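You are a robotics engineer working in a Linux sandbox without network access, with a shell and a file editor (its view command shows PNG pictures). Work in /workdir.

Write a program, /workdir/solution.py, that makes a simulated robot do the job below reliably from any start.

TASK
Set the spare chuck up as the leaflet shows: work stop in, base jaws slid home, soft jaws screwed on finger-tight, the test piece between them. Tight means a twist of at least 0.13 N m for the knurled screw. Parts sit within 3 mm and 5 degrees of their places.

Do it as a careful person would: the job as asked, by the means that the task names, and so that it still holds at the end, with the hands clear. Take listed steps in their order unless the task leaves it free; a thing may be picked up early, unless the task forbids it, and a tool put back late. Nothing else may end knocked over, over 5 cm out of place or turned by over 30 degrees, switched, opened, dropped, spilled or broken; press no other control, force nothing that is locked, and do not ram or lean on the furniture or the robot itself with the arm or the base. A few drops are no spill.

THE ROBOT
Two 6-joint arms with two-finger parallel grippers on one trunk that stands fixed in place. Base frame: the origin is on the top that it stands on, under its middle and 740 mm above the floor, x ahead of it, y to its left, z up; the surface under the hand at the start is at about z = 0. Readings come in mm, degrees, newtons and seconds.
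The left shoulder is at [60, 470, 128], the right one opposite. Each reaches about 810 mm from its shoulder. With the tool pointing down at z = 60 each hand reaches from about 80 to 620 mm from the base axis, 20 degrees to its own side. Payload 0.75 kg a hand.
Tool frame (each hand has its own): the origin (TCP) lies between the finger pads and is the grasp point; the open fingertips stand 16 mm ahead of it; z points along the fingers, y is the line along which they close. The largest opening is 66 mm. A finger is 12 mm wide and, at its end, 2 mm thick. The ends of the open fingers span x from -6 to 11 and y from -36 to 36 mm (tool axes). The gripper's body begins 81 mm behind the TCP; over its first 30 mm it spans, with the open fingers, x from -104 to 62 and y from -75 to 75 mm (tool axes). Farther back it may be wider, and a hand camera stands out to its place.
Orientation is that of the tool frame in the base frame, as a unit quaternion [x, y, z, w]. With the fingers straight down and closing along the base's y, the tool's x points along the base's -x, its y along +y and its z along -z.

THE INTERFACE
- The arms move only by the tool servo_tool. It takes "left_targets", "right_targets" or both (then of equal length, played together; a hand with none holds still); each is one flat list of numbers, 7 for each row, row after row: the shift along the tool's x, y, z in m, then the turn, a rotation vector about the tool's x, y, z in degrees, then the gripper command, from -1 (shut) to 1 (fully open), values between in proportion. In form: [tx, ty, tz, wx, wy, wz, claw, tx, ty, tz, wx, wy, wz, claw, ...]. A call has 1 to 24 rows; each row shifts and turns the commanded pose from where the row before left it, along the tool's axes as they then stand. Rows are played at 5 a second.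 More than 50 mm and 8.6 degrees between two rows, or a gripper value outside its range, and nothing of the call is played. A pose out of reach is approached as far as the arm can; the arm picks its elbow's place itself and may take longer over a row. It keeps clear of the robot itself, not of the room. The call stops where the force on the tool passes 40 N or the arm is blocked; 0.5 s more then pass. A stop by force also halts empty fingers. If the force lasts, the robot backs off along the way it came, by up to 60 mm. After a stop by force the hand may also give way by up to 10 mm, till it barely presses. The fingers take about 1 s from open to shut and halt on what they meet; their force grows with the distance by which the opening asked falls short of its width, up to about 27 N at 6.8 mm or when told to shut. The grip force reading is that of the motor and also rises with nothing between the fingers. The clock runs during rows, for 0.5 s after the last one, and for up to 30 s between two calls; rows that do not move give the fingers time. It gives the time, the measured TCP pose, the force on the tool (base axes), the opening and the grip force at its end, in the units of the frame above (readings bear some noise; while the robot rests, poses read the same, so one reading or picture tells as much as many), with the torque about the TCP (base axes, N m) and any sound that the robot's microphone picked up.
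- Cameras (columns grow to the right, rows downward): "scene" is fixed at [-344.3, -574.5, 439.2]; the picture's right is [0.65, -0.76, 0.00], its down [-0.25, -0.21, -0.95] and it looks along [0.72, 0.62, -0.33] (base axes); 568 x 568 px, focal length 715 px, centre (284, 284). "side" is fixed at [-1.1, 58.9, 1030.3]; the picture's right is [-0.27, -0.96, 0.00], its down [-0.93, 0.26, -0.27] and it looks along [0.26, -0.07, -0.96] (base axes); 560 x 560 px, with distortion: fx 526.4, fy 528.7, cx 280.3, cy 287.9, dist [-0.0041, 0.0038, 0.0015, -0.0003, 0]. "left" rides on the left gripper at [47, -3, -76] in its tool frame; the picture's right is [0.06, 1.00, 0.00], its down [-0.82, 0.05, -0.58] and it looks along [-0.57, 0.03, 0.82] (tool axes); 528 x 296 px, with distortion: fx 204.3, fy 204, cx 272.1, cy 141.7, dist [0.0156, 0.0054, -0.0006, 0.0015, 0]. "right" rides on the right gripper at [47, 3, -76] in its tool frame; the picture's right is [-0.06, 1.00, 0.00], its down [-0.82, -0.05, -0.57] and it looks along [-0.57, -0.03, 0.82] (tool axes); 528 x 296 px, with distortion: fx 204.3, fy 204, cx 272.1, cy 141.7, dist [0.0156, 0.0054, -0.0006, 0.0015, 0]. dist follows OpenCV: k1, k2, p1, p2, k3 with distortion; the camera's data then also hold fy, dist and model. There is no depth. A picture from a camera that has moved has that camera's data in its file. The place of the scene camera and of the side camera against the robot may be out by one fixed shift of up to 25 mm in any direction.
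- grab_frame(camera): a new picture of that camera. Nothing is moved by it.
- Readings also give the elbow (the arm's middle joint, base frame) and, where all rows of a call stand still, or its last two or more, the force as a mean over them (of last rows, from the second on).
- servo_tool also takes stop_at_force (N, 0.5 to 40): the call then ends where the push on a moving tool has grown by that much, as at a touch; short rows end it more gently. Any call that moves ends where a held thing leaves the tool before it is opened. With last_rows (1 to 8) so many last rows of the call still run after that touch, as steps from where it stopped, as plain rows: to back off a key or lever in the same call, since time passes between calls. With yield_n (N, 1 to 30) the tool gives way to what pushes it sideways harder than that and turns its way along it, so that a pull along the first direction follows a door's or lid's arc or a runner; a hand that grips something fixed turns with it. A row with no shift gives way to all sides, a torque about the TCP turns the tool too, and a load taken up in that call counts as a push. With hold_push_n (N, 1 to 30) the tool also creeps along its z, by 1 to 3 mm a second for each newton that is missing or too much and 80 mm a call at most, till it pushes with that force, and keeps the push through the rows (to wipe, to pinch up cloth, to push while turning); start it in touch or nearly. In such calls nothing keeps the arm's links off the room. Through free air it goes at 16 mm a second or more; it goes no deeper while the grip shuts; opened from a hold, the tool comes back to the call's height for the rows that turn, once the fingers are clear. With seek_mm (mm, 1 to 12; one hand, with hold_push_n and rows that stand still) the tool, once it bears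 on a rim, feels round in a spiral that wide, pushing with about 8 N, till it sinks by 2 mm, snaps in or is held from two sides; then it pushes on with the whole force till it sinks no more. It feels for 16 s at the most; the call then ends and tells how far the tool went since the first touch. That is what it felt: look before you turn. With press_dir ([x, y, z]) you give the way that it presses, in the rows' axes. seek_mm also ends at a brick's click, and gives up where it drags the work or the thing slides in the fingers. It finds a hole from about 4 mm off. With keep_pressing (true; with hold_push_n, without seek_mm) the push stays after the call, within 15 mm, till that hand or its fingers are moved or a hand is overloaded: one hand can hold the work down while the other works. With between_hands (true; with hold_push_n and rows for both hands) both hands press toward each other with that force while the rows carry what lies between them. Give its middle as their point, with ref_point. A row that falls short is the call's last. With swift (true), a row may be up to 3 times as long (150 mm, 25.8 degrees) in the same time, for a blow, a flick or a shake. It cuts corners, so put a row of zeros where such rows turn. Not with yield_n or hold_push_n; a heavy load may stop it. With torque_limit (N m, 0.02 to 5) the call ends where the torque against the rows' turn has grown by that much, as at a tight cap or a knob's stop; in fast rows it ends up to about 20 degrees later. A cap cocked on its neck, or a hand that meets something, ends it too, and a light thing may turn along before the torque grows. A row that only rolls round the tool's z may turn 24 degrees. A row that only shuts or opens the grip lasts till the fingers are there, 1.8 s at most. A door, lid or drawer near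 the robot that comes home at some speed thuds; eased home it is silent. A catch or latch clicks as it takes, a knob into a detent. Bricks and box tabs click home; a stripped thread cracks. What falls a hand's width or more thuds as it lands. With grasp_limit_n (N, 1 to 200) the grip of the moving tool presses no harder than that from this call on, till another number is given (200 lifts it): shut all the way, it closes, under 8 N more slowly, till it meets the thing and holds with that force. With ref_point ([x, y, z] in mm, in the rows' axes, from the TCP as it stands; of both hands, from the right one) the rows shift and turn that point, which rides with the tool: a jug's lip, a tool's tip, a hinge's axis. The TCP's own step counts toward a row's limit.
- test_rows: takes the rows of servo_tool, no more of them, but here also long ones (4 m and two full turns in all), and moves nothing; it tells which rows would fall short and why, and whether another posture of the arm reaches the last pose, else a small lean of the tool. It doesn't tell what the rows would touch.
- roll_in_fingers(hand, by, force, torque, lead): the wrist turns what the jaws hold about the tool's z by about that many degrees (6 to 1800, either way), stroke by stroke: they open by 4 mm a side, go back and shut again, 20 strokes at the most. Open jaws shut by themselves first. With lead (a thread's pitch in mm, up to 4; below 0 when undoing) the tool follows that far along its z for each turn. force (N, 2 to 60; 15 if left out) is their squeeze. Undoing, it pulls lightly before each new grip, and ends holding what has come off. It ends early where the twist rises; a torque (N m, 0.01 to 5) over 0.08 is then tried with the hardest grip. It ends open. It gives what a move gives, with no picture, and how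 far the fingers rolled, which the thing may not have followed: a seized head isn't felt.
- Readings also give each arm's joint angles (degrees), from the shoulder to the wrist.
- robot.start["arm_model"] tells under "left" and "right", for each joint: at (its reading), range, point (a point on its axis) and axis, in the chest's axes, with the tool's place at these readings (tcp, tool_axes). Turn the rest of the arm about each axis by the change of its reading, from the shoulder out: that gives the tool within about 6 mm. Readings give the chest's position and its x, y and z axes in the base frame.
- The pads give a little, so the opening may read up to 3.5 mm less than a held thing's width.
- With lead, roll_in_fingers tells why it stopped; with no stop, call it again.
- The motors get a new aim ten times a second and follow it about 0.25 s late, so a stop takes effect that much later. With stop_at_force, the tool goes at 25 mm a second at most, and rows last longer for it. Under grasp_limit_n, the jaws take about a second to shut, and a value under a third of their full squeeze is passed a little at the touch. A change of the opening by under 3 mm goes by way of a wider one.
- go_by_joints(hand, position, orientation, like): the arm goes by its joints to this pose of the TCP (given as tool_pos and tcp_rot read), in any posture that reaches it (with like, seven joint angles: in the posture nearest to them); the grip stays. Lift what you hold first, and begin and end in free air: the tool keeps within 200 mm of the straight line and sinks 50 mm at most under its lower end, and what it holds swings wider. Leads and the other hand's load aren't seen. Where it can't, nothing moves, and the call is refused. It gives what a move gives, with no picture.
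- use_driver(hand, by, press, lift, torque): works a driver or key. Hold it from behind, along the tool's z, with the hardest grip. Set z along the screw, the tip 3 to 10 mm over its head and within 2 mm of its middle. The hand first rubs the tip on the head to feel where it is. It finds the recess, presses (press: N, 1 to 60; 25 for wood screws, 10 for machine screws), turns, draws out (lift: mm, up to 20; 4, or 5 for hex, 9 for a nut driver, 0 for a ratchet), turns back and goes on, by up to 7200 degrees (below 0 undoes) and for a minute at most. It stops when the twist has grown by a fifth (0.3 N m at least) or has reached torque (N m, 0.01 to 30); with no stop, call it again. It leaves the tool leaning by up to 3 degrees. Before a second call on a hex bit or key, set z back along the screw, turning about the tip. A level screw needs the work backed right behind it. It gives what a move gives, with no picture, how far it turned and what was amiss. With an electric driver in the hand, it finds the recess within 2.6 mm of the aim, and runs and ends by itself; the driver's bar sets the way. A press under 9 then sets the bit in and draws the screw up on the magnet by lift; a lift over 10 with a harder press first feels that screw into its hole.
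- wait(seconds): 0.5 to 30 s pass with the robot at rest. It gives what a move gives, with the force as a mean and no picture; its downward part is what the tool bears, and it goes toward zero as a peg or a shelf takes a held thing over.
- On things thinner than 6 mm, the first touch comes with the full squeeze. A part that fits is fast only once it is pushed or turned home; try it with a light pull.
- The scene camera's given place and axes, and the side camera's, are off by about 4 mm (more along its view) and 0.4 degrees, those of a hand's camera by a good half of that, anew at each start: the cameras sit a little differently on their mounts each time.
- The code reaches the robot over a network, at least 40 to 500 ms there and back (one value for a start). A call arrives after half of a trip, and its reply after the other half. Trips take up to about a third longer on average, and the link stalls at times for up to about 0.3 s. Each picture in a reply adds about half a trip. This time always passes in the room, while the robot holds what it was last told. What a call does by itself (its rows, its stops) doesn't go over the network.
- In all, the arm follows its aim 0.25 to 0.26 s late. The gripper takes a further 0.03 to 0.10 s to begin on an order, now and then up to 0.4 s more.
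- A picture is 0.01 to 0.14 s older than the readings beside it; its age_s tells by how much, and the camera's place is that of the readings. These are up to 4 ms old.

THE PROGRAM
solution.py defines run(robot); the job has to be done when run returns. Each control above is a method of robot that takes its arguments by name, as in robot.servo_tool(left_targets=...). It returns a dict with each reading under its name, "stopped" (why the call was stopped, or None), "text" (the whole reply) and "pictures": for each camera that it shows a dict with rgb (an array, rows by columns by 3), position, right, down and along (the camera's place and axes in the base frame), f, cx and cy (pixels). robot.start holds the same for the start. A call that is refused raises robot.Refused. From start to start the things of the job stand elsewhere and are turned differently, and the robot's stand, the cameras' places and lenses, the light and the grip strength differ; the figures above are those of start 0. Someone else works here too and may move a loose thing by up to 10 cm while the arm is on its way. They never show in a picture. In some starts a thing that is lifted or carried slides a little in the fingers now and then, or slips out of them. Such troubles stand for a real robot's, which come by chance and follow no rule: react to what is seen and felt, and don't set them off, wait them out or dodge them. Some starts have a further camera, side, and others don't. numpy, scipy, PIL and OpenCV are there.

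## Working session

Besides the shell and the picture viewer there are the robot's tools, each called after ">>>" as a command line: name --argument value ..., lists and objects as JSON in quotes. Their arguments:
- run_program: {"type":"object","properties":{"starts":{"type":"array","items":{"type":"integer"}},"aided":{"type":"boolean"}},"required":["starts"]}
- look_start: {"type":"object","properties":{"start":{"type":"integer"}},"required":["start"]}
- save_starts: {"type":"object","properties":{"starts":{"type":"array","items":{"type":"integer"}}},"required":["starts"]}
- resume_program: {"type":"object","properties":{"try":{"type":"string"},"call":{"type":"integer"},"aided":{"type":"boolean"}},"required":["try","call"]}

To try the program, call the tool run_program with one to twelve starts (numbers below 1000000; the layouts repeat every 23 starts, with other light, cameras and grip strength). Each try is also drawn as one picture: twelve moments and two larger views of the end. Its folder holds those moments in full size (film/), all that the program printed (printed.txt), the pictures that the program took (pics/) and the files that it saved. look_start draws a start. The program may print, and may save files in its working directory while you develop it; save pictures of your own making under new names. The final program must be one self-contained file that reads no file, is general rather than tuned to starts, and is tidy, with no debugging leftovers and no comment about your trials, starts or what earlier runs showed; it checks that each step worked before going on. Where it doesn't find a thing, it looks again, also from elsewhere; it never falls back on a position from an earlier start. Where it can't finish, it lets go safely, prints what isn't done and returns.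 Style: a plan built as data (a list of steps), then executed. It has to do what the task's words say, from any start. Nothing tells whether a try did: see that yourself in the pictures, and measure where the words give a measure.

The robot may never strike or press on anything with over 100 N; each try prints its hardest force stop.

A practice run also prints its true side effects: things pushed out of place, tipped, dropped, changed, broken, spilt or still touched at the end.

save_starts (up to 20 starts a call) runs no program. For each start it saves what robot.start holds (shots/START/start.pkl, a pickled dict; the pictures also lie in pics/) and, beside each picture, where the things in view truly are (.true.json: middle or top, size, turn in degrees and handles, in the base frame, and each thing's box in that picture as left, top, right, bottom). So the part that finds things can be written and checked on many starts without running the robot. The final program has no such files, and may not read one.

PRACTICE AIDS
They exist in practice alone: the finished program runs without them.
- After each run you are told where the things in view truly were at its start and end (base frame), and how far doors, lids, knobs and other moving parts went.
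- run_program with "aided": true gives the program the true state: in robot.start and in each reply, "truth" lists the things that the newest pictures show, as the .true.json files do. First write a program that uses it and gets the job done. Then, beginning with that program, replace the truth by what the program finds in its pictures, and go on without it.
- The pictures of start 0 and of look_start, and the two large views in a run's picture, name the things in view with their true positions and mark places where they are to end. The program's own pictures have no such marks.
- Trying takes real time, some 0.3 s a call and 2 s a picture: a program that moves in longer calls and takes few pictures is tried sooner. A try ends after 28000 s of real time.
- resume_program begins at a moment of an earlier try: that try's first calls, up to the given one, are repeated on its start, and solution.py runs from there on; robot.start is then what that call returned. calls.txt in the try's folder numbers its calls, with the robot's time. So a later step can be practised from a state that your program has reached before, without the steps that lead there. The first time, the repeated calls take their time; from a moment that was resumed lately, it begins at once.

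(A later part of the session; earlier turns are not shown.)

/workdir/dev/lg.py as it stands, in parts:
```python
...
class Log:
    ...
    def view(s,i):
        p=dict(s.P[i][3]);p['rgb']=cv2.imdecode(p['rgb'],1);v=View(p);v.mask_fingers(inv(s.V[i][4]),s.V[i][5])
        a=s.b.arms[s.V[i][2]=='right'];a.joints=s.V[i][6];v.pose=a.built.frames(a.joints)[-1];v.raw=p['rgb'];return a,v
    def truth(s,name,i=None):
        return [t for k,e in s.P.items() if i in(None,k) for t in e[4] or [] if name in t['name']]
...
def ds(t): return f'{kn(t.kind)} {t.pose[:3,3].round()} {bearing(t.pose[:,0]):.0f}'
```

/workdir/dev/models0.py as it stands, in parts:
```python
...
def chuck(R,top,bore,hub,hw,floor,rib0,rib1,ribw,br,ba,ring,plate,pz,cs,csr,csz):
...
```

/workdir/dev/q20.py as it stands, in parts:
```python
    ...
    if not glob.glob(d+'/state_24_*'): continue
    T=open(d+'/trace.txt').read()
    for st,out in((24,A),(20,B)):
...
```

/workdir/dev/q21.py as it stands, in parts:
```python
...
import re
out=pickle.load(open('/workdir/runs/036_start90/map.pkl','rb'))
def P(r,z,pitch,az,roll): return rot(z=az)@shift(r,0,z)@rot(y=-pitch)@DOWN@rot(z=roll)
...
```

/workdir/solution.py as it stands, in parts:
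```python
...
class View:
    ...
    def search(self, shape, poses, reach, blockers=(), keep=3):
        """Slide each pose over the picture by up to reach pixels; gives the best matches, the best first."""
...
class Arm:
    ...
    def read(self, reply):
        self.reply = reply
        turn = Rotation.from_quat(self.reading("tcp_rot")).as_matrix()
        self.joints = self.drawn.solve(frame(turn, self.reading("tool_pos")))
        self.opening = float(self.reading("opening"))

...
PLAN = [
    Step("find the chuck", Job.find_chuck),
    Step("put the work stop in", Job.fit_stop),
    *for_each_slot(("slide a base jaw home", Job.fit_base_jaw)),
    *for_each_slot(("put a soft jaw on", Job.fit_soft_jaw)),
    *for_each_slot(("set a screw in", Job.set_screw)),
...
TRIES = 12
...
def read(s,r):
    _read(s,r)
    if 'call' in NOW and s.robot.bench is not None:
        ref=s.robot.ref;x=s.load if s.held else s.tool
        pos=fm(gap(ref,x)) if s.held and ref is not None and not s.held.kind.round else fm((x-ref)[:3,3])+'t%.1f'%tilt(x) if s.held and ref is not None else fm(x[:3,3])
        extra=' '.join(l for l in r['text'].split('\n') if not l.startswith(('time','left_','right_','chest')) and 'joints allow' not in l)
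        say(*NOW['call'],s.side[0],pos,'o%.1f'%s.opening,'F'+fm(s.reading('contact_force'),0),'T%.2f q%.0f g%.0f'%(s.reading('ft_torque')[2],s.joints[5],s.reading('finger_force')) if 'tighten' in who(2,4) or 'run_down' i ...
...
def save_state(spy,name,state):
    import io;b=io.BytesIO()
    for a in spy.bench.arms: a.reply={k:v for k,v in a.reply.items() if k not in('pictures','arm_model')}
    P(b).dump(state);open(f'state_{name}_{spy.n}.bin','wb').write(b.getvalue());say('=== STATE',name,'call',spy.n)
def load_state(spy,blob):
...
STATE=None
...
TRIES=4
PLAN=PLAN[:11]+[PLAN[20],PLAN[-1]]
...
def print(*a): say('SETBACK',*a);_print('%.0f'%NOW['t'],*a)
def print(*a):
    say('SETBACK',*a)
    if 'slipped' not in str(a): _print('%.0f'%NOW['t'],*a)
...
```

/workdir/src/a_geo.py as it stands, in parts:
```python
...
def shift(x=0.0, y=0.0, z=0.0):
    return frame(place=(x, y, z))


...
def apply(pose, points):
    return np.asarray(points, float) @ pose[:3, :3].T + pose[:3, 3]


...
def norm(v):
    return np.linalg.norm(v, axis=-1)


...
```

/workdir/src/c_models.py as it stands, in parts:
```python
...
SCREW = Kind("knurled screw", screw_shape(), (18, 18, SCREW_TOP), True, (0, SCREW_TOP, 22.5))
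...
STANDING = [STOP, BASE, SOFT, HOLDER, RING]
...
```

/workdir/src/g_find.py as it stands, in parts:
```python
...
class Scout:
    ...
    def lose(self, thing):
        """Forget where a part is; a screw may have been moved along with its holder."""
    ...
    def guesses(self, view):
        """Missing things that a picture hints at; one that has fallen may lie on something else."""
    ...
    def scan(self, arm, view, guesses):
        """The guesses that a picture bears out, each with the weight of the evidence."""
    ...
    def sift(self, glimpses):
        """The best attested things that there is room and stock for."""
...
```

>>> run_program --starts '[91,92,93,94,95,96,97,98]' --aided true

```text
start 91: the program ran to its end; ended at 3849 s after 891 calls; force stops 0; side effects: none; picture: runs/037_start91/film.png
truly, at the start (base frame, mm): work stop middle [434.0, 222.0, 17.0], turned -33.0 degrees; base jaw middle [210.0, 142.0, 21.0], turned -116.0 degrees; soft jaw middle [177.0, 4.0, 15.0], turned 111.0 degrees; base jaw middle [335.0, 290.0, 21.0], turned -179.0 degrees; soft jaw middle [202.0, -119.0, 15.0], turned 107.0 degrees; base jaw middle [209.0, 354.0, 21.0], turned 164.0 degrees; soft jaw middle [291.0, -144.0, 15.0], turned -18.0 degrees; test piece middle [478.0, 361.0, 24.0], turned -118.0 degrees; knurled screw middle [414.0, -162.0, 25.0], turned -80.0 degrees; knurled screw middle [423.0, -211.0, 25.0], turned -80.0 degrees; knurled screw middle [432.0, -261.0, 25.0], turned -80.0 degrees; screw holder middle [423.0, -211.0, 12.0], turned -80.0 degrees; leaflet middle [608.0, 55.0, 133.0], turned -93.0 degrees
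truly, at the end (base frame, mm): work stop middle [338.0, 52.0, 80.0], turned -33.0 degrees; base jaw middle [274.0, 50.0, 69.0], turned -180.0 degrees; soft jaw middle [364.0, -1.0, 97.0], turned -60.0 degrees; base jaw middle [369.0, 108.0, 69.0], turned 60.0 degrees; soft jaw middle [368.0, 106.0, 97.0], turned 60.0 degrees; base jaw middle [365.0, -3.0, 69.0], turned -60.0 degrees; soft jaw middle [276.0, 50.0, 97.0], turned -180.0 degrees; test piece middle [478.0, 361.0, 24.0], turned -118.0 degrees; knurled screw middle [271.0, 50.0, 102.0], turned 64.0 degrees; knurled screw middle [370.0, 110.0, 102.0], turned -174.0 degrees; knurled screw middle [367.0, -6.0, 102.0], turned -45.0 degrees; screw holder middle [422.0, -212.0, 12.0], turned -80.0 degrees; parts bin middle [585.0, -440.0, 63.0], turned -90.0 degrees; g clamp middle [645.0, 490.0, 13.0], turned -80.0 degrees
471 put the work stop in: the fingers didn't shut on the part
1327 put the work stop in: no work stop can be found
2102 put the work stop in: no work stop can be found
2120 GAVE UP at 1
2970 put a soft jaw on (slot 2): the soft jaw doesn't sit in its place
3286 put a soft jaw on (slot 3): the soft jaw isn't where it was

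start 92: the program ran to its end; ended at 5227 s after 851 calls; force stops 0; side effects: none; picture: runs/037_start92/film.png
truly, at the start (base frame, mm): work stop middle [418.0, 185.0, 17.0], turned -116.0 degrees; base jaw middle [218.0, 205.0, 21.0], turned -159.0 degrees; soft jaw middle [186.0, -137.0, 15.0], turned -27.0 degrees; base jaw middle [217.0, 273.0, 21.0], turned 140.0 degrees; soft jaw middle [282.0, -127.0, 15.0], turned -6.0 degrees; base jaw middle [330.0, 320.0, 21.0], turned 170.0 degrees; soft jaw middle [252.0, -280.0, 15.0], turned -1.0 degrees; test piece middle [361.0, 384.0, 24.0], turned -95.0 degrees; knurled screw middle [377.0, -195.0, 25.0], turned -93.0 degrees; knurled screw middle [374.0, -245.0, 25.0], turned -93.0 degrees; knurled screw middle [372.0, -294.0, 25.0], turned -93.0 degrees; parts bin middle [535.0, -440.0, 63.0], turned -90.0 degrees; screw holder middle [374.0, -245.0, 12.0], turned -93.0 degrees; g clamp middle [595.0, 490.0, 13.0], turned -80.0 degrees
truly, at the end (base frame, mm): work stop middle [285.0, 50.0, 69.0], turned -27.0 degrees; base jaw middle [16.0, 65.0, 10.0], turned -2.0 degrees; soft jaw middle [186.0, -137.0, 15.0], turned -27.0 degrees; base jaw middle [225.0, 50.0, 69.0], turned -180.0 degrees; soft jaw middle [271.0, 12.0, 82.0], turned 169.0 degrees; base jaw middle [315.0, 102.0, 69.0], turned 60.0 degrees; soft jaw middle [252.0, -280.0, 15.0], turned -1.0 degrees; test piece middle [361.0, 384.0, 24.0], turned -95.0 degrees; knurled screw middle [377.0, -195.0, 25.0], turned -93.0 degrees; knurled screw middle [374.0, -245.0, 25.0], turned -93.0 degrees; knurled screw middle [372.0, -294.0, 25.0], turned -93.0 degrees; screw holder middle [374.0, -245.0, 12.0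], turned -93.0 degrees; leaflet middle [570.0, 34.0, 133.0], turned -90.0 degrees; parts bin middle [535.0, -440.0, 63.0], turned -90.0 degrees
281 put the work stop in: the work stop isn't where it was
551 slide a base jaw home (slot 2): no hand can bring the base jaw to its place
3072 slide a base jaw home (slot 3): no base jaw can be found
3557 slide a base jaw home (slot 3): no base jaw can be found
4026 slide a base jaw home (slot 3): no base jaw can be found
4486 slide a base jaw home (slot 3): no base jaw can be found
4502 GAVE UP at 4
4803 put a soft jaw on (slot 1): no hand can bring the soft jaw to its place
5095 put a soft jaw on (slot 1): no hand can bring the soft jaw to its place
5190 put a soft jaw on (slot 1): no hand can bring the soft jaw to its place
5227 GAVE UP at 5

start 93: the program ran to its end; ended at 2827 s after 822 calls; force stops 0; side effects: none; picture: runs/037_start93/film.png
truly, at the start (base frame, mm): work stop middle [271.0, 212.0, 17.0], turned -116.0 degrees; base jaw middle [171.0, 241.0, 21.0], turned 176.0 degrees; soft jaw middle [120.0, -106.0, 15.0], turned -88.0 degrees; base jaw middle [67.0, 229.0, 21.0], turned 150.0 degrees; soft jaw middle [177.0, -178.0, 15.0], turned -5.0 degrees; base jaw middle [139.0, 313.0, 21.0], turned 2.0 degrees; soft jaw middle [197.0, -302.0, 15.0], turned -87.0 degrees; test piece middle [319.0, 350.0, 24.0], turned -88.0 degrees; knurled screw middle [252.0, -104.0, 25.0], turned -87.0 degrees; knurled screw middle [254.0, -154.0, 25.0], turned -87.0 degrees; knurled screw middle [257.0, -204.0, 25.0], turned -87.0 degrees; screw holder middle [254.0, -154.0, 12.0], turned -87.0 degrees; parts bin middle [435.0, -440.0, 63.0], turned -90.0 degrees; g clamp middle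 [495.0, 490.0, 13.0], turned -80.0 degrees; leaflet middle [446.0, 35.0, 133.0], turned -85.0 degrees
truly, at the end (base frame, mm): work stop middle [185.0, 51.0, 69.0], turned 135.0 degrees; base jaw middle [125.0, 50.0, 69.0], turned -180.0 degrees; soft jaw middle [127.0, 50.0, 97.0], turned -179.0 degrees; base jaw middle [215.0, 102.0, 69.0], turned 60.0 degrees; soft jaw middle [214.0, 100.0, 97.0], turned 60.0 degrees; base jaw middle [215.0, -2.0, 69.0], turned -60.0 degrees; soft jaw middle [213.0, 0.0, 97.0], turned -60.0 degrees; test piece middle [319.0, 350.0, 24.0], turned -88.0 degrees; knurled screw middle [122.0, 50.0, 102.0], turned 142.0 degrees; knurled screw middle [253.0, -153.0, 25.0], turned -86.0 degrees; knurled screw middle [256.0, -203.0, 25.0], turned -87.0 degrees; screw holder middle [254.0, -153.0, 12.0], turned -87.0 degrees; leaflet middle [446.0, 35.0, 133.0], turned -85.0 degrees; g clamp middle [495.0, 490.0, 13.0], turned -80.0 degrees; parts bin middle [435.0, -440.0, 63.0], turned -90.0 degrees
1990 set a screw in (slot 1): no hand can bring the knurled screw to its place
2105 set a screw in (slot 1): no hand can bring the knurled screw to its place
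2463 set a screw in (slot 1): something is in the way of the right hand
2490 GAVE UP at 8
2542 set a screw in (slot 2): something is in the way of the right hand
2634 set a screw in (slot 2): the knurled screw isn't where it was
2751 set a screw in (slot 2): the knurled screw isn't where it was
2819 set a screw in (slot 2): the knurled screw isn't where it was
2827 GAVE UP at 9

start 94: the program ran to its end; ended at 1175 s after 320 calls; force stops 0; side effects: none; picture: runs/037_start94/film.png
truly, at the start (base frame, mm): work stop middle [425.0, 243.0, 17.0], turned -91.0 degrees; base jaw middle [227.0, 250.0, 21.0], turned 30.0 degrees; soft jaw middle [212.0, -62.0, 15.0], turned -1.0 degrees; base jaw middle [313.0, 259.0, 21.0], turned 178.0 degrees; soft jaw middle [307.0, -137.0, 15.0], turned -4.0 degrees; base jaw middle [297.0, 310.0, 21.0], turned 178.0 degrees; soft jaw middle [295.0, -203.0, 15.0], turned 8.0 degrees; test piece middle [363.0, 436.0, 24.0], turned -81.0 degrees; knurled screw middle [434.0, -87.0, 25.0], turned -92.0 degrees; knurled screw middle [432.0, -136.0, 25.0], turned -92.0 degrees; knurled screw middle [430.0, -186.0, 25.0], turned -92.0 degrees; leaflet middle [569.0, 108.0, 133.0], turned -90.0 degrees; screw holder middle [432.0, -136.0, 12.0], turned -92.0 degrees; parts bin middle [535.0, -390.0, 63.0], turned -90.0 degrees
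truly, at the end (base frame, mm): work stop middle [284.0, 100.0, 69.0], turned -91.0 degrees; base jaw middle [242.0, -94.0, 10.0], turned 54.0 degrees; soft jaw middle [214.0, -22.0, 15.0], turned -3.0 degrees; base jaw middle [225.0, 100.0, 69.0], turned -180.0 degrees; soft jaw middle [297.0, -167.0, 15.0], turned 44.0 degrees; base jaw middle [315.0, 152.0, 69.0], turned 60.0 degrees; soft jaw middle [298.0, -240.0, 15.0], turned 13.0 degrees; test piece middle [363.0, 436.0, 24.0], turned -81.0 degrees; knurled screw middle [434.0, -87.0, 25.0], turned -92.0 degrees; knurled screw middle [432.0, -136.0, 25.0], turned -92.0 degrees; knurled screw middle [430.0, -186.0, 25.0], turned -92.0 degrees; screw holder middle [432.0, -136.0, 12.0], turned -92.0 degrees; leaflet middle [569.0, 108.0, 133.0], turned -90.0 degrees; g clamp middle [595.0, 540.0, 13.0], turned -80.0 degrees
804 slide a base jaw home (slot 3): no hand can bring the base jaw to its place
902 slide a base jaw home (slot 3): no hand can bring the base jaw to its place
990 slide a base jaw home (slot 3): no hand can bring the base jaw to its place
1026 GAVE UP at 4
1058 put a soft jaw on (slot 1): no hand can bring the soft jaw to its place
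1102 put a soft jaw on (slot 1): no hand can bring the soft jaw to its place
1139 put a soft jaw on (slot 1): no hand can bring the soft jaw to its place
1175 GAVE UP at 5

start 95: the program ran to its end; ended at 3407 s after 923 calls; force stops 0; side effects: none; picture: runs/037_start95/film.png
truly, at the start (base frame, mm): work stop middle [363.0, 277.0, 17.0], turned 25.0 degrees; base jaw middle [334.0, 206.0, 21.0], turned -14.0 degrees; soft jaw middle [266.0, -105.0, 15.0], turned -13.0 degrees; base jaw middle [161.0, 196.0, 21.0], turned 179.0 degrees; soft jaw middle [162.0, -99.0, 15.0], turned 25.0 degrees; base jaw middle [262.0, 310.0, 21.0], turned 167.0 degrees; soft jaw middle [218.0, -284.0, 15.0], turned 114.0 degrees; test piece middle [270.0, 407.0, 24.0], turned -79.0 degrees; knurled screw middle [410.0, -172.0, 25.0], turned -109.0 degrees; knurled screw middle [394.0, -219.0, 25.0], turned -109.0 degrees; knurled screw middle [377.0, -266.0, 25.0], turned -109.0 degrees; screw holder middle [394.0, -219.0, 12.0], turned -109.0 degrees; leaflet middle [566.0, -5.0, 133.0], turned -89.0 degrees; parts bin middle [535.0, -440.0, 63.0], turned -90.0 degrees
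truly, at the end (base frame, mm): work stop middle [285.0, 49.0, 69.0], turned 12.0 degrees; base jaw middle [224.0, 50.0, 69.0], turned 180.0 degrees; soft jaw middle [313.0, 100.0, 97.0], turned 60.0 degrees; base jaw middle [315.0, -2.0, 69.0], turned -60.0 degrees; soft jaw middle [226.0, 51.0, 97.0], turned 180.0 degrees; soft jaw middle [314.0, 0.0, 97.0], turned -60.0 degrees; test piece middle [270.0, 407.0, 24.0], turned -79.0 degrees; knurled screw middle [221.0, 51.0, 102.0], turned 44.0 degrees; knurled screw middle [316.0, 105.0, 102.0], turned -78.0 degrees; knurled screw middle [335.0, -10.0, 105.0], turned -109.0 degrees; screw holder middle [394.0, -220.0, 12.0], turned -109.0 degrees; parts bin middle [535.0, -440.0, 63.0], turned -90.0 degrees; g clamp middle [595.0, 490.0, 13.0], turned -80.0 degrees
149 put the work stop in: the work stop isn't where it was
1685 put a soft jaw on (slot 3): the soft jaw isn't where it was
1923 put a soft jaw on (slot 3): no hand can bring the soft jaw to its place
2993 set a screw in (slot 3): no hand can bring the knurled screw to its place
3227 set a screw in (slot 3): no knurled screw can be found
3392 set a screw in (slot 3): the knurled screw isn't where it was
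3398 GAVE UP at 10

start 96: the program ran to its end; ended at 2133 s after 532 calls; force stops 1, the hardest at 42 N; side effects: none; picture: runs/037_start96/film.png
truly, at the start (base frame, mm): work stop middle [451.0, 184.0, 17.0], turned -104.0 degrees; base jaw middle [361.0, 175.0, 21.0], turned 176.0 degrees; soft jaw middle [250.0, -170.0, 15.0], turned 7.0 degrees; base jaw middle [222.0, 257.0, 21.0], turned -53.0 degrees; soft jaw middle [222.0, -254.0, 15.0], turned 11.0 degrees; base jaw middle [342.0, 312.0, 21.0], turned -82.0 degrees; soft jaw middle [308.0, -290.0, 15.0], turned 27.0 degrees; test piece middle [412.0, 269.0, 24.0], turned -64.0 degrees; knurled screw middle [458.0, -152.0, 25.0], turned -117.0 degrees; knurled screw middle [436.0, -196.0, 25.0], turned -117.0 degrees; knurled screw middle [413.0, -241.0, 25.0], turned -117.0 degrees; g clamp middle [645.0, 440.0, 13.0], turned -80.0 degrees; screw holder middle [436.0, -196.0, 12.0], turned -117.0 degrees
truly, at the end (base frame, mm): work stop middle [335.0, -1.0, 69.0], turned -114.0 degrees; base jaw middle [275.0, 0.0, 69.0], turned -180.0 degrees; soft jaw middle [274.0, -27.0, 85.0], turned 178.0 degrees; base jaw middle [365.0, 52.0, 69.0], turned 60.0 degrees; soft jaw middle [222.0, -254.0, 15.0], turned 11.0 degrees; base jaw middle [384.0, -83.0, 68.0], turned -58.0 degrees; soft jaw middle [308.0, -290.0, 15.0], turned 27.0 degrees; test piece middle [412.0, 269.0, 24.0], turned -64.0 degrees; knurled screw middle [458.0, -152.0, 25.0], turned -117.0 degrees; knurled screw middle [436.0, -196.0, 25.0], turned -117.0 degrees; knurled screw middle [413.0, -241.0, 25.0], turned -117.0 degrees; screw holder middle [436.0, -196.0, 12.0], turned -117.0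 degrees; leaflet middle [610.0, -5.0, 133.0], turned -93.0 degrees; g clamp middle [645.0, 440.0, 13.0], turned -80.0 degrees
720 slide a base jaw home (slot 1): the base jaw isn't where it was
1959 slide a base jaw home (slot 3): no base jaw can be found
1972 GAVE UP at 4
2020 put a soft jaw on (slot 1): no hand can bring the soft jaw to its place
2063 put a soft jaw on (slot 1): no hand can bring the soft jaw to its place
2098 put a soft jaw on (slot 1): no hand can bring the soft jaw to its place
2133 GAVE UP at 5

start 97: the program ran to its end; ended at 2076 s after 557 calls; force stops 0; side effects: none; picture: runs/037_start97/film.png
truly, at the start (base frame, mm): work stop middle [364.0, 206.0, 17.0], turned 93.0 degrees; base jaw middle [189.0, 169.0, 21.0], turned 25.0 degrees; soft jaw middle [149.0, -158.0, 15.0], turned -3.0 degrees; base jaw middle [290.0, 200.0, 21.0], turned -161.0 degrees; soft jaw middle [165.0, -219.0, 15.0], turned -11.0 degrees; base jaw middle [296.0, 322.0, 21.0], turned 52.0 degrees; soft jaw middle [314.0, -321.0, 15.0], turned -147.0 degrees; test piece middle [386.0, 317.0, 24.0], turned -80.0 degrees; knurled screw middle [329.0, -150.0, 25.0], turned -67.0 degrees; knurled screw middle [349.0, -196.0, 25.0], turned -67.0 degrees; knurled screw middle [369.0, -242.0, 25.0], turned -67.0 degrees; parts bin middle [485.0, -490.0, 63.0], turned -90.0 degrees; g clamp middle [545.0, 440.0, 13.0], turned -80.0 degrees; screw holder middle [349.0, -196.0, 12.0], turned -67.0 degrees
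truly, at the end (base frame, mm): work stop middle [235.0, 0.0, 69.0], turned 99.0 degrees; base jaw middle [175.0, 0.0, 69.0], turned 180.0 degrees; soft jaw middle [264.0, -49.0, 97.0], turned -59.0 degrees; base jaw middle [283.0, 281.0, 10.0], turned 13.0 degrees; soft jaw middle [177.0, 0.0, 97.0], turned -180.0 degrees; base jaw middle [265.0, -52.0, 69.0], turned -60.0 degrees; soft jaw middle [314.0, -321.0, 15.0], turned -147.0 degrees; test piece middle [386.0, 317.0, 24.0], turned -80.0 degrees; knurled screw middle [172.0, 0.0, 102.0], turned -168.0 degrees; knurled screw middle [267.0, -54.0, 102.0], turned -64.0 degrees; knurled screw middle [368.0, -242.0, 25.0], turned -65.0 degrees; parts bin middle [485.0, -490.0, 63.0], turned -90.0 degrees; screw holder middle [347.0, -197.0, 12.0], turned -65.0 degrees; g clamp middle [545.0, 440.0, 13.0], turned -80.0 degrees
511 slide a base jaw home (slot 2): no hand can bring the base jaw to its place
600 slide a base jaw home (slot 2): no hand can bring the base jaw to its place
963 slide a base jaw home (slot 2): no hand can bring the base jaw to its place
998 GAVE UP at 3
1107 slide a base jaw home (slot 3): the base jaw isn't where it was
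1976 set a screw in (slot 3): no hand can bring the knurled screw to its place

start 98: the program ran to its end; ended at 2783 s after 826 calls; force stops 2, the hardest at 48 N; side effects: none; picture: runs/037_start98/film.png
truly, at the start (base frame, mm): work stop middle [267.0, 248.0, 17.0], turned -86.0 degrees; base jaw middle [157.0, 277.0, 21.0], turned -162.0 degrees; soft jaw middle [95.0, -45.0, 15.0], turned 142.0 degrees; base jaw middle [65.0, 261.0, 21.0], turned -151.0 degrees; soft jaw middle [195.0, -65.0, 15.0], turned -53.0 degrees; base jaw middle [207.0, 384.0, 21.0], turned 176.0 degrees; soft jaw middle [158.0, -199.0, 15.0], turned -13.0 degrees; test piece middle [292.0, 367.0, 24.0], turned -114.0 degrees; knurled screw middle [300.0, -111.0, 25.0], turned -83.0 degrees; knurled screw middle [306.0, -160.0, 25.0], turned -83.0 degrees; knurled screw middle [312.0, -210.0, 25.0], turned -83.0 degrees; leaflet middle [464.0, 90.0, 133.0], turned -90.0 degrees; screw holder middle [306.0, -160.0, 12.0], turned -83.0 degrees; parts bin middle [435.0, -390.0, 63.0], turned -90.0 degrees
truly, at the end (base frame, mm): work stop middle [185.0, 100.0, 69.0], turned -75.0 degrees; base jaw middle [215.0, 152.0, 69.0], turned 60.0 degrees; soft jaw middle [127.0, 100.0, 97.0], turned -180.0 degrees; base jaw middle [125.0, 100.0, 69.0], turned 180.0 degrees; soft jaw middle [214.0, 150.0, 97.0], turned 60.0 degrees; base jaw middle [216.0, 47.0, 69.0], turned -60.0 degrees; soft jaw middle [215.0, 49.0, 97.0], turned -60.0 degrees; test piece middle [292.0, 367.0, 24.0], turned -114.0 degrees; knurled screw middle [122.0, 100.0, 102.0], turned -101.0 degrees; knurled screw middle [198.0, -89.0, 9.0], turned 53.0 degrees; knurled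 screw middle [217.0, 154.0, 102.0], turned 29.0 degrees; parts bin middle [424.0, -419.0, 63.0], turned -86.0 degrees; screw holder middle [306.0, -160.0, 12.0], turned -83.0 degrees; g clamp middle [495.0, 540.0, 13.0], turned -80.0 degrees; leaflet middle [464.0, 90.0, 133.0], turned -90.0 degrees
386 slide a base jaw home (slot 1): the left arm was stopped: stopped in row 3 (left hand): the force on the tool passed its limit at 40 N (the readings are from after the stop); the commanded pose is now the measured one
1510 put a soft jaw on (slot 2): the soft jaw isn't where it was
1906 put a soft jaw on (slot 2): the soft jaw isn't where it was
2367 set a screw in (slot 3): no hand can bring the knurled screw to its place
2645 set a screw in (slot 3): the knurled screw isn't where it was
2776 GAVE UP at 10
```

```bash
cd /workdir && cp final_v2.py solution.py
cat > dev/tr.py <<'EOF'
# tr.py RUN step [full] -> key lines of the trace of one step
import sys,re
T=open('/workdir/runs/'+sys.argv[1].replace('s','_start')+'/trace.txt').read()
s=T.split('=== STATE %s '%sys.argv[2])[1].split('=== STATE')[0]
for l in s.split('\n'):
    if len(sys.argv)>3 and int(sys.argv[3])<=float(l.split()[0] if l[:1].isdigit() else 0)<=int(sys.argv[4]) or len(sys.argv)==3 and re.search('DROP|PLAN|SURVEY|SETBACK| measure ',l): print(l[:150].rstrip())
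EOF
for a in "037s97 3" "037s94 4" "037s98 10" "037s93 8"; do echo "## $a"; python3 dev/tr.py $a; done; grep -c DROP runs/037_*/trace.txt
```

```text
## 037s97 3
323 PLAN base jaw [62 20 41] left pitch 0 cost 0 slack 111 [-51 9 116 3 54 113] [-65 25 83 3 72 -122] cpu 0.0
332   pic 28 measure base jaw 0.83/0.75 207 [-0.5 1.2 0.2 -0.0 -0.0 0.6]
345 DROP base jaw [281 103 92] tilt 17 27 30
346 SETBACK slide a base jaw home (slot 2): the base jaw has slipped from the fingers
511 SURVEY pics 29 36 missing [] cpu 155
511 SETBACK slide a base jaw home (slot 2): no hand can bring the base jaw to its place
600 SURVEY pics 37 40 missing [] cpu 59
600 SETBACK slide a base jaw home (slot 2): no hand can bring the base jaw to its place
963 SURVEY pics 41 57 missing [] cpu 293
963 SETBACK slide a base jaw home (slot 2): no hand can bring the base jaw to its place
998 SETBACK GAVE UP at 3
## 037s94 4
599 PLAN base jaw [62 34 20] left pitch -20 cost 128 slack 323 [-127 -11 151 34 37 82] [-34 22 137 -57 79 159] cpu 0.1
640   pic 48 measure base jaw 0.72/0.66 241 [-1.4 0.9 1.6 0.3 -0.2 0.9]
664 PLAN base jaw [39 20 62] right pitch 50 cost 50 slack 36 [76 55 52 49 43 -69] [91 54 53 -30 40 -130] cpu 0.1
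694   pic 50 measure base jaw 0.66/0.58 102 [0.0 0.6 -0.3 -0.0 -0.1 -0.5]
720 PLAN base jaw [62 20 41] left pitch 10 cost 10 slack 118 [-82 -0 130 10 57 -147] [-60 23 85 2 60 -1] cpu 0.0
738   pic 52 measure base jaw 0.79/0.73 226 [0.8 -0.6 1.4 -0.1 -0.1 -0.3]
738 PLAN base jaw [62 20 41] left pitch 10 cost 10 slack 118 [-71 -9 140 -9 42 56] [-60 23 85 2 60 -1] cpu 0.0
746   pic 53 measure base jaw 0.81/0.75 227 [-0.3 -0.1 -0.2 0.0 0.1 -0.1]
756 DROP base jaw [294 42 109] tilt 14 11 13
757 SETBACK slide a base jaw home (slot 3): the base jaw has slipped from the fingers
804 SURVEY pics 54 56 missing [] cpu 44
804 SETBACK slide a base jaw home (slot 3): no hand can bring the base jaw to its place
902 SURVEY pics 57 60 missing [] cpu 59
902 SETBACK slide a base jaw home (slot 3): no hand can bring the base jaw to its place
990 SURVEY pics 61 64 missing [] cpu 57
990 SETBACK slide a base jaw home (slot 3): no hand can bring the base jaw to its place
1026 SETBACK GAVE UP at 4
## 037s98 10
2367 SETBACK set a screw in (slot 3): no hand can bring the knurled screw to its place
2407 SURVEY pics 130 130 missing [] cpu 2
2407 PLAN knurled screw [40 18 18] right pitch 40 cost 40 slack 187 [68 39 77 -26 95 148] [85 16 105 -65 32 -90] cpu 0.8
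2416   pic 131 measure knurled screw 0.92/0.87 165 [-1.5 0.5 0.6 -0.0 -0.1 -0.8]
2426 DROP knurled screw [327 -133 55] tilt 82 4 34
2429 SETBACK set a screw in (slot 3): the knurled screw has slipped from the fingers
2635 SURVEY pics 132 159 missing [] cpu 123
2635 PLAN knurled screw [40 18 18] right pitch 20 cost 58 slack 218 [8 -9 148 -7 20 15] [58 21 113 104 44 51] cpu 0.3
2644   pic 160 measure knurled screw 0.22/0.17 43 [-11.5 11.9 2.1 0.1 0.2 -15.0]
2645   pic 161 measure knurled screw 0.17/0.06 17 [-0.4 9.8 0.3 0.1 0.0 8.2]
2645 SETBACK set a screw in (slot 3): the knurled screw isn't where it was
2691 SURVEY pics 162 169 missing [] cpu 23
2691 PLAN knurled screw [18 18 40] right pitch 50 cost 50 slack 260 [71 49 62 -29 110 149] [86 18 123 -56 51 -51] cpu 0.8
2730   pic 170 measure knurled screw 0.60/0.50 89 [-0.8 1.2 0.3 0.2 -0.0 -0.1]
2756 PLAN knurled screw [40 18 18] right pitch 20 cost 40 slack 218 [55 22 103 17 65 -130] [58 21 113 104 44 51] cpu 0.5
2760   pic 172 measure knurled screw 0.85/0.74 169 [-0.8 2.3 1.3 -0.0 0.1 -0.0]
2770 SETBACK set a screw in (slot 3): the knurled screw has slipped from the fingers
2776 SETBACK GAVE UP at 10
## 037s93 8
1684 PLAN knurled screw [18 18 41] right pitch 0 cost 0 slack 45 [62 19 101 0 61 -73] [83 36 57 0 87 85] cpu 0.2
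1694   pic 88 measure knurled screw 0.95/0.90 145 [-0.4 -0.2 0.6 -0.0 -0.0 0.0]
1706 DROP knurled screw [130 42 134] tilt 0 21 22
1708 SETBACK set a screw in (slot 1): the knurled screw has slipped from the fingers
1990 SURVEY pics 89 114 missing [] cpu 178
1990 SETBACK set a screw in (slot 1): no hand can bring the knurled screw to its place
2105 SURVEY pics 115 123 missing [] cpu 44
2105 SETBACK set a screw in (slot 1): no hand can bring the knurled screw to its place
2423 SURVEY pics 124 158 missing ['knurled screw'] cpu 153
2423 PLAN knurled screw [18 18 41] right pitch 0 cost 0 slack 46 [58 12 112 1 57 -92] [83 36 57 0 87 85] cpu 0.2
2442   pic 159 measure knurled screw 0.96/0.91 146 [-0.6 -0.2 0.9 -0.0 -0.0 0.1]
2463 SETBACK set a screw in (slot 1): something is in the way of the right hand
2490 SETBACK GAVE UP at 8
runs/037_start91/trace.txt:10
runs/037_start92/trace.txt:4
runs/037_start93/trace.txt:8
runs/037_start94/trace.txt:5
runs/037_start95/trace.txt:10
runs/037_start96/trace.txt:5
runs/037_start97/trace.txt:8
runs/037_start98/trace.txt:9
```

```bash
cd /workdir && cat > dev/r2.py <<'EOF'
# r2.py RUN step firstpic lastpic: replay a survey after a drop, cache the result
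exec(open('/workdir/dev/lg.py').read())
import re,io
def after_drop(run,step,a,z,verbose=True):
    L=Log(run,step);b=L.b;sc=L.job.scout
    T=open(L.dir+'/trace.txt').read().split('=== STATE %s '%step)[1]
    m=re.search(r'DROP ([a-z ]+) \[(.*?)\]',T);name=m[1]
    t=min((t for t in b.things if t.kind.name==name and not t.fitted),key=lambda t:norm(t.middle-b.chuck.middle))
    t.kind=next(k for k in STANDING+[SCREW] if k.name==name);t.pose=shift(*map(float,m[2].split()));sc.lose(t)
    gl=list(sc.disproved)
    for i in range(a,z+1):
        arm,v=L.view(i);t0=time.time();g=sc.scan(arm,v,sc.guesses(v));gl+=g;found=sc.sift(gl)
        if verbose: print(i,'%.0fs'%(time.time()-t0),['%.2f %s'%(w,ds(x)) for w,x in sorted(g,key=lambda a:-a[0])[:3]])
    print(run,step,'found',[ds(x) for x in found],'truth',{str(apply(L.off,np.array(t['centre'],float)).round()) for i in range(a,z+1) for t in L.truth(name,i)})
    b.things+=found;return L,found
if __name__=='__main__': after_drop(sys.argv[1],*map(int,sys.argv[2:]))
EOF
python3 -m cProfile -s cumtime dev/r2.py 037s94 4 54 56 | cut -c1-170 | head -42
```

```text
54 13s []
55 13s ['0.17 TOPPLED6 [248. -88.   0.] 54']
56 13s ['0.15 TOPPLED6 [249. -89.   0.] 55']
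037s94 4 found ['TOPPLED6 [248. -88.   0.] 54'] truth {'[318. 161.  69.]', '[246. -85.  10.]', '[228. 109.  69.]'}
         5532062 function calls (5426984 primitive calls) in 39.446 seconds

   Ordered by: cumulative time

   ncalls  tottime  percall  cumtime  percall filename:lineno(function)
    379/1    0.035    0.000   39.448   39.448 {built-in method builtins.exec}
        1    0.004    0.004   39.448   39.448 r2.py:1(<module>)
        1    0.000    0.000   38.759   38.759 r2.py:4(after_drop)
        3    0.008    0.003   38.597   12.866 <string>:1203(scan)
      222    0.003    0.000   22.770    0.103 <string>:1178(guesses)
       36    0.400    0.011   22.263    0.618 <string>:520(spots)
    11520   20.858    0.002   20.858    0.002 {filter2D}
      246    0.020    0.000   15.565    0.063 <string>:965(match)
      419    0.498    0.001   14.141    0.034 <string>:472(fit)
     2338    0.183    0.000    6.112    0.003 <string>:440(outline)
    17122    2.722    0.000    4.934    0.000 <string>:162(hides)
   238968    4.660    0.000    4.660    0.000 {method 'reduce' of 'numpy.ufunc' objects}
     2095    0.856    0.000    4.279    0.002 <string>:453(edges_near)
     2593    0.257    0.000    2.864    0.001 <string>:172(seen_from)
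     6285    0.008    0.000    2.815    0.000 <string>:459(<genexpr>)
    49016    1.844    0.000    2.360    0.000 <string>:410(project)
       56    0.003    0.000    1.750    0.031 __init__.py:1(<module>)
2744/1569    0.016    0.000    1.749    0.001 <string>:202(seen_from)
     6720    0.023    0.000    1.512    0.000 <string>:556(sample)
     4852    0.006    0.000    1.456    0.000 {method 'mean' of 'numpy.ndarray' objects}
     4948    0.081    0.000    1.452    0.000 _methods.py:117(_mean)
     6720    1.440    0.000    1.440    0.000 {remap}
    63433    0.030    0.000    1.121    0.000 {method 'max' of 'numpy.ndarray' objects}
    63433    0.018    0.000    1.090    0.000 _methods.py:41(_amax)
    62228    0.028    0.000    1.087    0.000 {method 'min' of 'numpy.ndarray' objects}
    62228    0.017    0.000    1.059    0.000 _methods.py:45(_amin)
       27    0.019    0.001    0.899    0.033 <string>:496(search)
     6285    0.263    0.000    0.896    0.000 <string>:54(gap)
    49767    0.026    0.000    0.703    0.000 {method 'sum' of 'numpy.ndarray' objects}
    33293    0.177    0.000    0.701    0.000 _linalg.py:2623(norm)
    49767    0.015    0.000    0.677    0.000 _methods.py:49(_sum)
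    28257    0.029    0.000    0.647    0.000 <string>:80(norm)
    469/4    0.003    0.000    0.637    0.159 <frozen importlib._bootstrap>:1349(_find_and_load)
```

```bash
cd /workdir && for a in "037s93 9" "037s96 4" "037s96 5" "037s92 5" "037s91 1" "037s95 10"; do echo "## $a"; python3 dev/tr.py $a; done; python3 dev/tr.py 037s93 8 2440 2470; cat src/a_geo.py
```

```text
## 037s93 9
2529 SURVEY pics 162 167 missing [] cpu 19
2529 PLAN knurled screw [40 18 18] right pitch 40 cost 94 slack 130 [45 9 135 79 30 -114] [85 26 88 -56 37 -99] cpu 0.7
2538   pic 168 measure knurled screw 0.69/0.43 33 [2.5 0.6 -0.1 -0.0 -0.0 0.4]
2542 SETBACK set a screw in (slot 2): something is in the way of the right hand
2619 SURVEY pics 169 178 missing [] cpu 29
2619 PLAN knurled screw [40 18 18] right pitch 40 cost 163 slack 130 [50 45 71 27 96 -138] [85 26 88 -56 37 -99] cpu 0.4
2632   pic 179 measure knurled screw 0.20/0.16 33 [-4.6 10.8 0.1 0.0 0.0 7.1]
2634   pic 180 measure knurled screw 0.19/0.01 16 [2.0 -0.6 0.0 -0.0 0.0 1.2]
2634 SETBACK set a screw in (slot 2): the knurled screw isn't where it was
2692 SURVEY pics 181 188 missing [] cpu 23
2692 PLAN knurled screw [18 18 40] left pitch 50 cost 105 slack 82 [-59 53 57 -59 56 87] [-89 43 73 32 33 124] cpu 0.8
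2730   pic 189 measure knurled screw 0.39/0.25 58 [-11.8 0.9 0.6 0.0 -0.0 -0.0]
2732   pic 190 measure knurled screw 0.51/0.39 44 [-10.0 -0.3 -0.3 -0.0 -0.0 0.0]
2732 PLAN knurled screw [18 18 40] right pitch 50 cost 50 slack 182 [72 40 85 -24 100 156] [90 28 103 -18 86 -19] cpu 0.7
2749   pic 191 measure knurled screw 0.40/0.36 51 [4.1 -7.4 0.9 -0.0 0.0 0.0]
2751   pic 192 measure knurled screw 0.46/0.25 40 [-2.6 -7.0 0.5 0.1 0.0 -0.0]
2751 SETBACK set a screw in (slot 2): the knurled screw isn't where it was
2779 SURVEY pics 193 195 missing [] cpu 7
2779 PLAN knurled screw [18 18 40] right pitch 50 cost 50 slack 325 [83 24 116 -56 66 138] [53 9 137 92 23 62] cpu 0.8
2816   pic 196 measure knurled screw 0.28/0.16 37 [-0.7 0.5 -0.3 0.0 -0.0 -0.0]
2819   pic 197 measure knurled screw 0.32/0.09 16 [3.8 0.2 -0.1 0.0 0.0 -0.0]
2819 SETBACK set a screw in (slot 2): the knurled screw isn't where it was
2827 SETBACK GAVE UP at 9
## 037s96 4
1057 PLAN base jaw [62 20 41] left pitch 30 cost 132 slack 82 [-13 -0 135 -40 41 100] [-61 34 73 4 43 -2] cpu 0.1
1066   pic 61 measure base jaw 0.77/0.59 170 [0.8 -1.3 -0.3 -0.0 -0.0 -0.3]
1075 DROP base jaw [415 167 29] tilt 7 8 17
1077 SETBACK slide a base jaw home (slot 3): the base jaw has slipped from the fingers
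1085 SURVEY pics 62 62 missing [] cpu 16
1085 PLAN base jaw [62 20 41] left pitch 40 cost 65 slack 117 [-27 21 109 -50 44 101] [-61 29 85 5 25 -3] cpu 0.1
1105   pic 63 measure base jaw 0.74/0.61 158 [-0.1 -0.0 -0.3 -0.1 -0.1 -0.3]
1128 SETBACK slide a base jaw home (slot 3): the base jaw has slipped from the fingers
1311 SURVEY pics 66 75 missing [] cpu 161
1311 PLAN base jaw [62 20 41] right pitch 0 cost 0 slack 63 [49 37 59 7 89 110] [53 34 65 1 80 113] cpu 0.0
1343   pic 76 measure base jaw 0.47/0.29 133 [13.3 2.4 -4.9 3.4 0.4 1.6]
1345   pic 77 measure base jaw 0.59/0.41 222 [13.1 2.5 -4.7 3.9 1.0 2.0]
1345 PLAN base jaw [62 20 41] right pitch 0 cost 0 slack 63 [48 33 68 6 81 107] [53 34 65 1 80 113] cpu 0.0
1347   pic 78 measure base jaw 0.73/0.71 173 [4.9 -0.1 -6.1 0.9 -2.1 0.6]
1354 SETBACK slide a base jaw home (slot 3): the base jaw has slipped from the fingers
1959 SURVEY pics 79 113 missing ['base jaw'] cpu 500
1959 SETBACK slide a base jaw home (slot 3): no base jaw can be found
1972 SETBACK GAVE UP at 4
## 037s96 5
1972 PLAN soft jaw [63 24 30] right pitch 0 cost 0 slack 55 [58 12 118 1 50 51] [64 35 62 1 83 -116] cpu 0.0
1979   pic 114 measure soft jaw 0.98/0.95 194 [-0.4 -0.7 0.1 0.0 0.2 0.4]
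1996 DROP soft jaw [274 -3 113] tilt 2 21 22
1998 SETBACK put a soft jaw on (slot 1): the soft jaw has slipped from the fingers
2020 SURVEY pics 115 115 missing [] cpu 22
2020 SETBACK put a soft jaw on (slot 1): no hand can bring the soft jaw to its place
2063 SURVEY pics 116 116 missing [] cpu 21
2063 SETBACK put a soft jaw on (slot 1): no hand can bring the soft jaw to its place
2098 SURVEY pics 117 117 missing [] cpu 22
2098 SETBACK put a soft jaw on (slot 1): no hand can bring the soft jaw to its place
2133 SETBACK GAVE UP at 5
## 037s92 5
4502 PLAN soft jaw [63 24 30] right pitch 0 cost 0 slack 28 [56 20 105 3 57 61] [70 43 48 3 90 -111] cpu 0.0
4506   pic 279 measure soft jaw 0.90/0.79 177 [-0.2 0.6 0.5 0.0 0.0 -0.2]
4522 DROP soft jaw [239 10 114] tilt 18 16 23
4525 SETBACK put a soft jaw on (slot 1): the soft jaw has slipped from the fingers
4803 SURVEY pics 280 289 missing [] cpu 248
4803 SETBACK put a soft jaw on (slot 1): no hand can bring the soft jaw to its place
5095 SURVEY pics 290 299 missing [] cpu 235
5095 SETBACK put a soft jaw on (slot 1): no hand can bring the soft jaw to its place
5190 SURVEY pics 300 302 missing [] cpu 60
5190 SETBACK put a soft jaw on (slot 1): no hand can bring the soft jaw to its place
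5227 SETBACK GAVE UP at 5
## 037s91 1
210 SURVEY pics 6 25 missing [] cpu 113
210 PLAN work stop [48 48 34] left pitch 0 cost 0 slack 73 [-34 25 92 1 64 144] [-57 32 70 1 79 126] cpu 0.2
230   pic 26 measure work stop 0.86/0.78 132 [1.4 0.5 1.0 0.1 -0.1 -0.9]
240 DROP work stop [339 44 91] tilt 7 10 10
241 SETBACK put the work stop in: the work stop has slipped from the fingers
426 SURVEY pics 27 33 missing [] cpu 193
426 PLAN work stop [42 47 50] left pitch 30 cost 30 slack 331 [-55 21 86 -3 61 25] [-65 8 138 79 43 53] cpu 0.1
459   pic 34 measure work stop 0.73/0.44 114 [-3.1 -2.3 -3.2 -3.0 -12.5 1.9]
459 PLAN work stop [42 47 50] left pitch 30 cost 30 slack 331 [-58 31 70 5 78 19] [-65 8 138 80 42 53] cpu 0.1
462   pic 35 measure work stop 0.66/0.52 85 [5.4 -1.1 -1.4 -1.6 -14.2 5.4]
462 PLAN work stop [42 47 50] left pitch 30 cost 30 slack 331 [-61 43 51 12 99 13] [-65 8 138 79 42 53] cpu 0.1
465   pic 36 measure work stop 0.66/0.51 109 [4.0 -2.1 -0.4 -3.3 -5.3 12.8]
471 SETBACK put the work stop in: the fingers didn't shut on the part
1327 SURVEY pics 37 71 missing ['work stop'] cpu 766
1327 SETBACK put the work stop in: no work stop can be found
2102 SURVEY pics 72 103 missing ['work stop'] cpu 666
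2102 SETBACK put the work stop in: no work stop can be found
2120 SETBACK GAVE UP at 1
## 037s95 10
2799 PLAN knurled screw [18 18 41] right pitch 0 cost 1 slack 36 [33 12 111 -0 56 -110] [61 38 53 0 88 -56] cpu 0.2
2815   pic 159 measure knurled screw 0.97/0.91 118 [-2.2 0.1 -0.1 0.0 0.1 -0.0]
2826 DROP knurled screw [349 -22 135] tilt 12 12 14
2827 SETBACK set a screw in (slot 3): the knurled screw has slipped from the fingers
2993 SURVEY pics 160 183 missing [] cpu 97
2993 SETBACK set a screw in (slot 3): no hand can bring the knurled screw to its place
3227 SURVEY pics 184 218 missing ['knurled screw'] cpu 108
3227 SETBACK set a screw in (slot 3): no knurled screw can be found
3380 SURVEY pics 219 242 missing [] cpu 75
3380 PLAN knurled screw [40 18 18] left pitch 40 cost 178 slack 199 [44 17 121 17 81 -160] [-67 14 107 58 22 109] cpu 0.8
3391   pic 243 measure knurled screw 0.42/0.01 36 [18.0 7.4 -0.2 -0.0 0.0 -4.3]
3392   pic 244 measure knurled screw 0.36/0.07 43 [-1.4 13.3 0.2 0.0 -0.0 -17.8]
3392 SETBACK set a screw in (slot 3): the knurled screw isn't where it was
3398 SETBACK GAVE UP at 10
2440 689  travel<take 24 r [270.1 -179.8 119.9] o35.9 F[-1 -3 -1]
2442 690  travel<take 9 r [257.2 -158.6 76.2] o35.9 F[0 0 2]
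2442   pic 159 measure knurled screw 0.96/0.91 146 [-0.6 -0.2 0.9 -0.0 -0.0 0.1]
2445 692  move<settle 6 r [256.0 -159.0 45.8] o35.9 F[0 0 2]
2446 693  move<settle 2 r [256.4 -160.0 45.9] o35.9 F[-1 -2 0]
2448 694  move<settle 2 r [256.5 -159.9 46.1] o35.9 F[-1 -2 -1]
2449 695  move<settle 2 r [256.4 -159.8 46.3] o35.9 F[-0 0 -1]
2450 696  grip<shut_on 1 r [256.4 -159.7 46.4] o16.5 F[-0 0 -0]
2452 697  move<pick 5 r [132.9 -203.4 -52.4]t0.2 o16.5 F[-0 -0 -3]
2458 698  travel<lower 24 r [0.2 0.6 50.1]t0.4 o16.5 F[-1 -6 -2]
2460 699  travel<lower 2 r [0.1 1.2 41.0]t0.7 o16.5 F[0 6 4]
2460   pic 160 see_load knurled screw 0.83/0.70 69 [0.5 -0.0 0.9 0.0 -0.1 -0.0]
2460   pic 160 look chuck 0.98/0.94 149 [0.1 0.3 -0.5 -0.0 -0.1 0.0]
2463 701  move<settle 8 r [-0.1 2.9 42.1]t2.7 o16.5 F[0 -1 21]
2463 SETBACK set a screw in (slot 1): something is in the way of the right hand
2464 702  ease<recover 1 l [285.5 401.0 211.7] o65.9 F[-2 1 -1]
2465 703  grip<recover 1 l [285.6 401.0 211.7] o65.9 F[-1 1 -1]
2467 704  move<recover 2 l [285.5 401.0 211.8] o65.9 F[0 -1 -0]
"""Sets the spare chuck up as its leaflet shows: work stop, base jaws, soft jaws, screws and test piece.

Things are found by fitting their edges to the cameras' pictures. The chuck is the yardstick: each sight of it
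corrects the model of the arm that saw it. The job itself is the list PLAN, at the end of the file.
"""
from collections import namedtuple
from contextlib import suppress
from functools import cache
from itertools import islice, product

import cv2
import numpy as np
from scipy.spatial import ConvexHull
from scipy.spatial.transform import Rotation


class Setback(Exception):
    """A step has gone wrong; another try may mend it."""


# ---------------------------------------------------------------- geometry
# Lengths are in mm, angles in degrees, poses are 4 x 4 matrices.

def frame(turn=None, place=(0, 0, 0)):
    pose = np.eye(4)
    if turn is not None:
        pose[:3, :3] = turn
    pose[:3, 3] = place
    return pose


def shift(x=0.0, y=0.0, z=0.0):
    return frame(place=(x, y, z))


def rot(x=0.0, y=0.0, z=0.0):
    """The pose that turns by a rotation vector."""
    return frame(cv2.Rodrigues(np.radians([x, y, z]).astype(float))[0])


def inv(pose):
    return frame(pose[:3, :3].T, -pose[:3, :3].T @ pose[:3, 3])


def apply(pose, points):
    return np.asarray(points, float) @ pose[:3, :3].T + pose[:3, 3]


def nudged(pose, step):
    """The pose shifted by step[:3] and turned by step[3:], along its own axes."""
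    return pose @ shift(*step[:3]) @ rot(*step[3:])


def gap(a, b):
    """The step that nudges pose a into pose b."""
    between = inv(a) @ b
    return np.r_[between[:3, 3], Rotation.from_matrix(between[:3, :3]).as_rotvec(degrees=True)]


def carried(a, b):
    """The matrix that turns a small nudge of pose a into that of pose b, when the two move as one."""
    between = inv(b) @ a
    turn = between[:3, :3]
    return np.block([[turn, np.radians(np.cross(between[:3, 3], turn.T).T)], [np.zeros((3, 3)), turn]])


def spread(*errors):
    """The covariance of independent errors."""
    return np.diag(np.square(np.array(errors, float)))


def grid(xs, ys, zs):
    return np.stack(np.meshgrid(xs, ys, zs), -1).reshape(-1, 3)


def unit(v):
    return v / np.maximum(np.linalg.norm(v, axis=-1, keepdims=True), 1e-9)


def norm(v):
    return np.linalg.norm(v, axis=-1)


def bearing(v):
    return float(np.degrees(np.arctan2(v[1], v[0])))


def wrapped(angle):
    return (angle + 180) % 360 - 180


def tilt(pose):
    return float(np.degrees(np.arccos(np.clip(pose[2, 2], -1, 1))))
```

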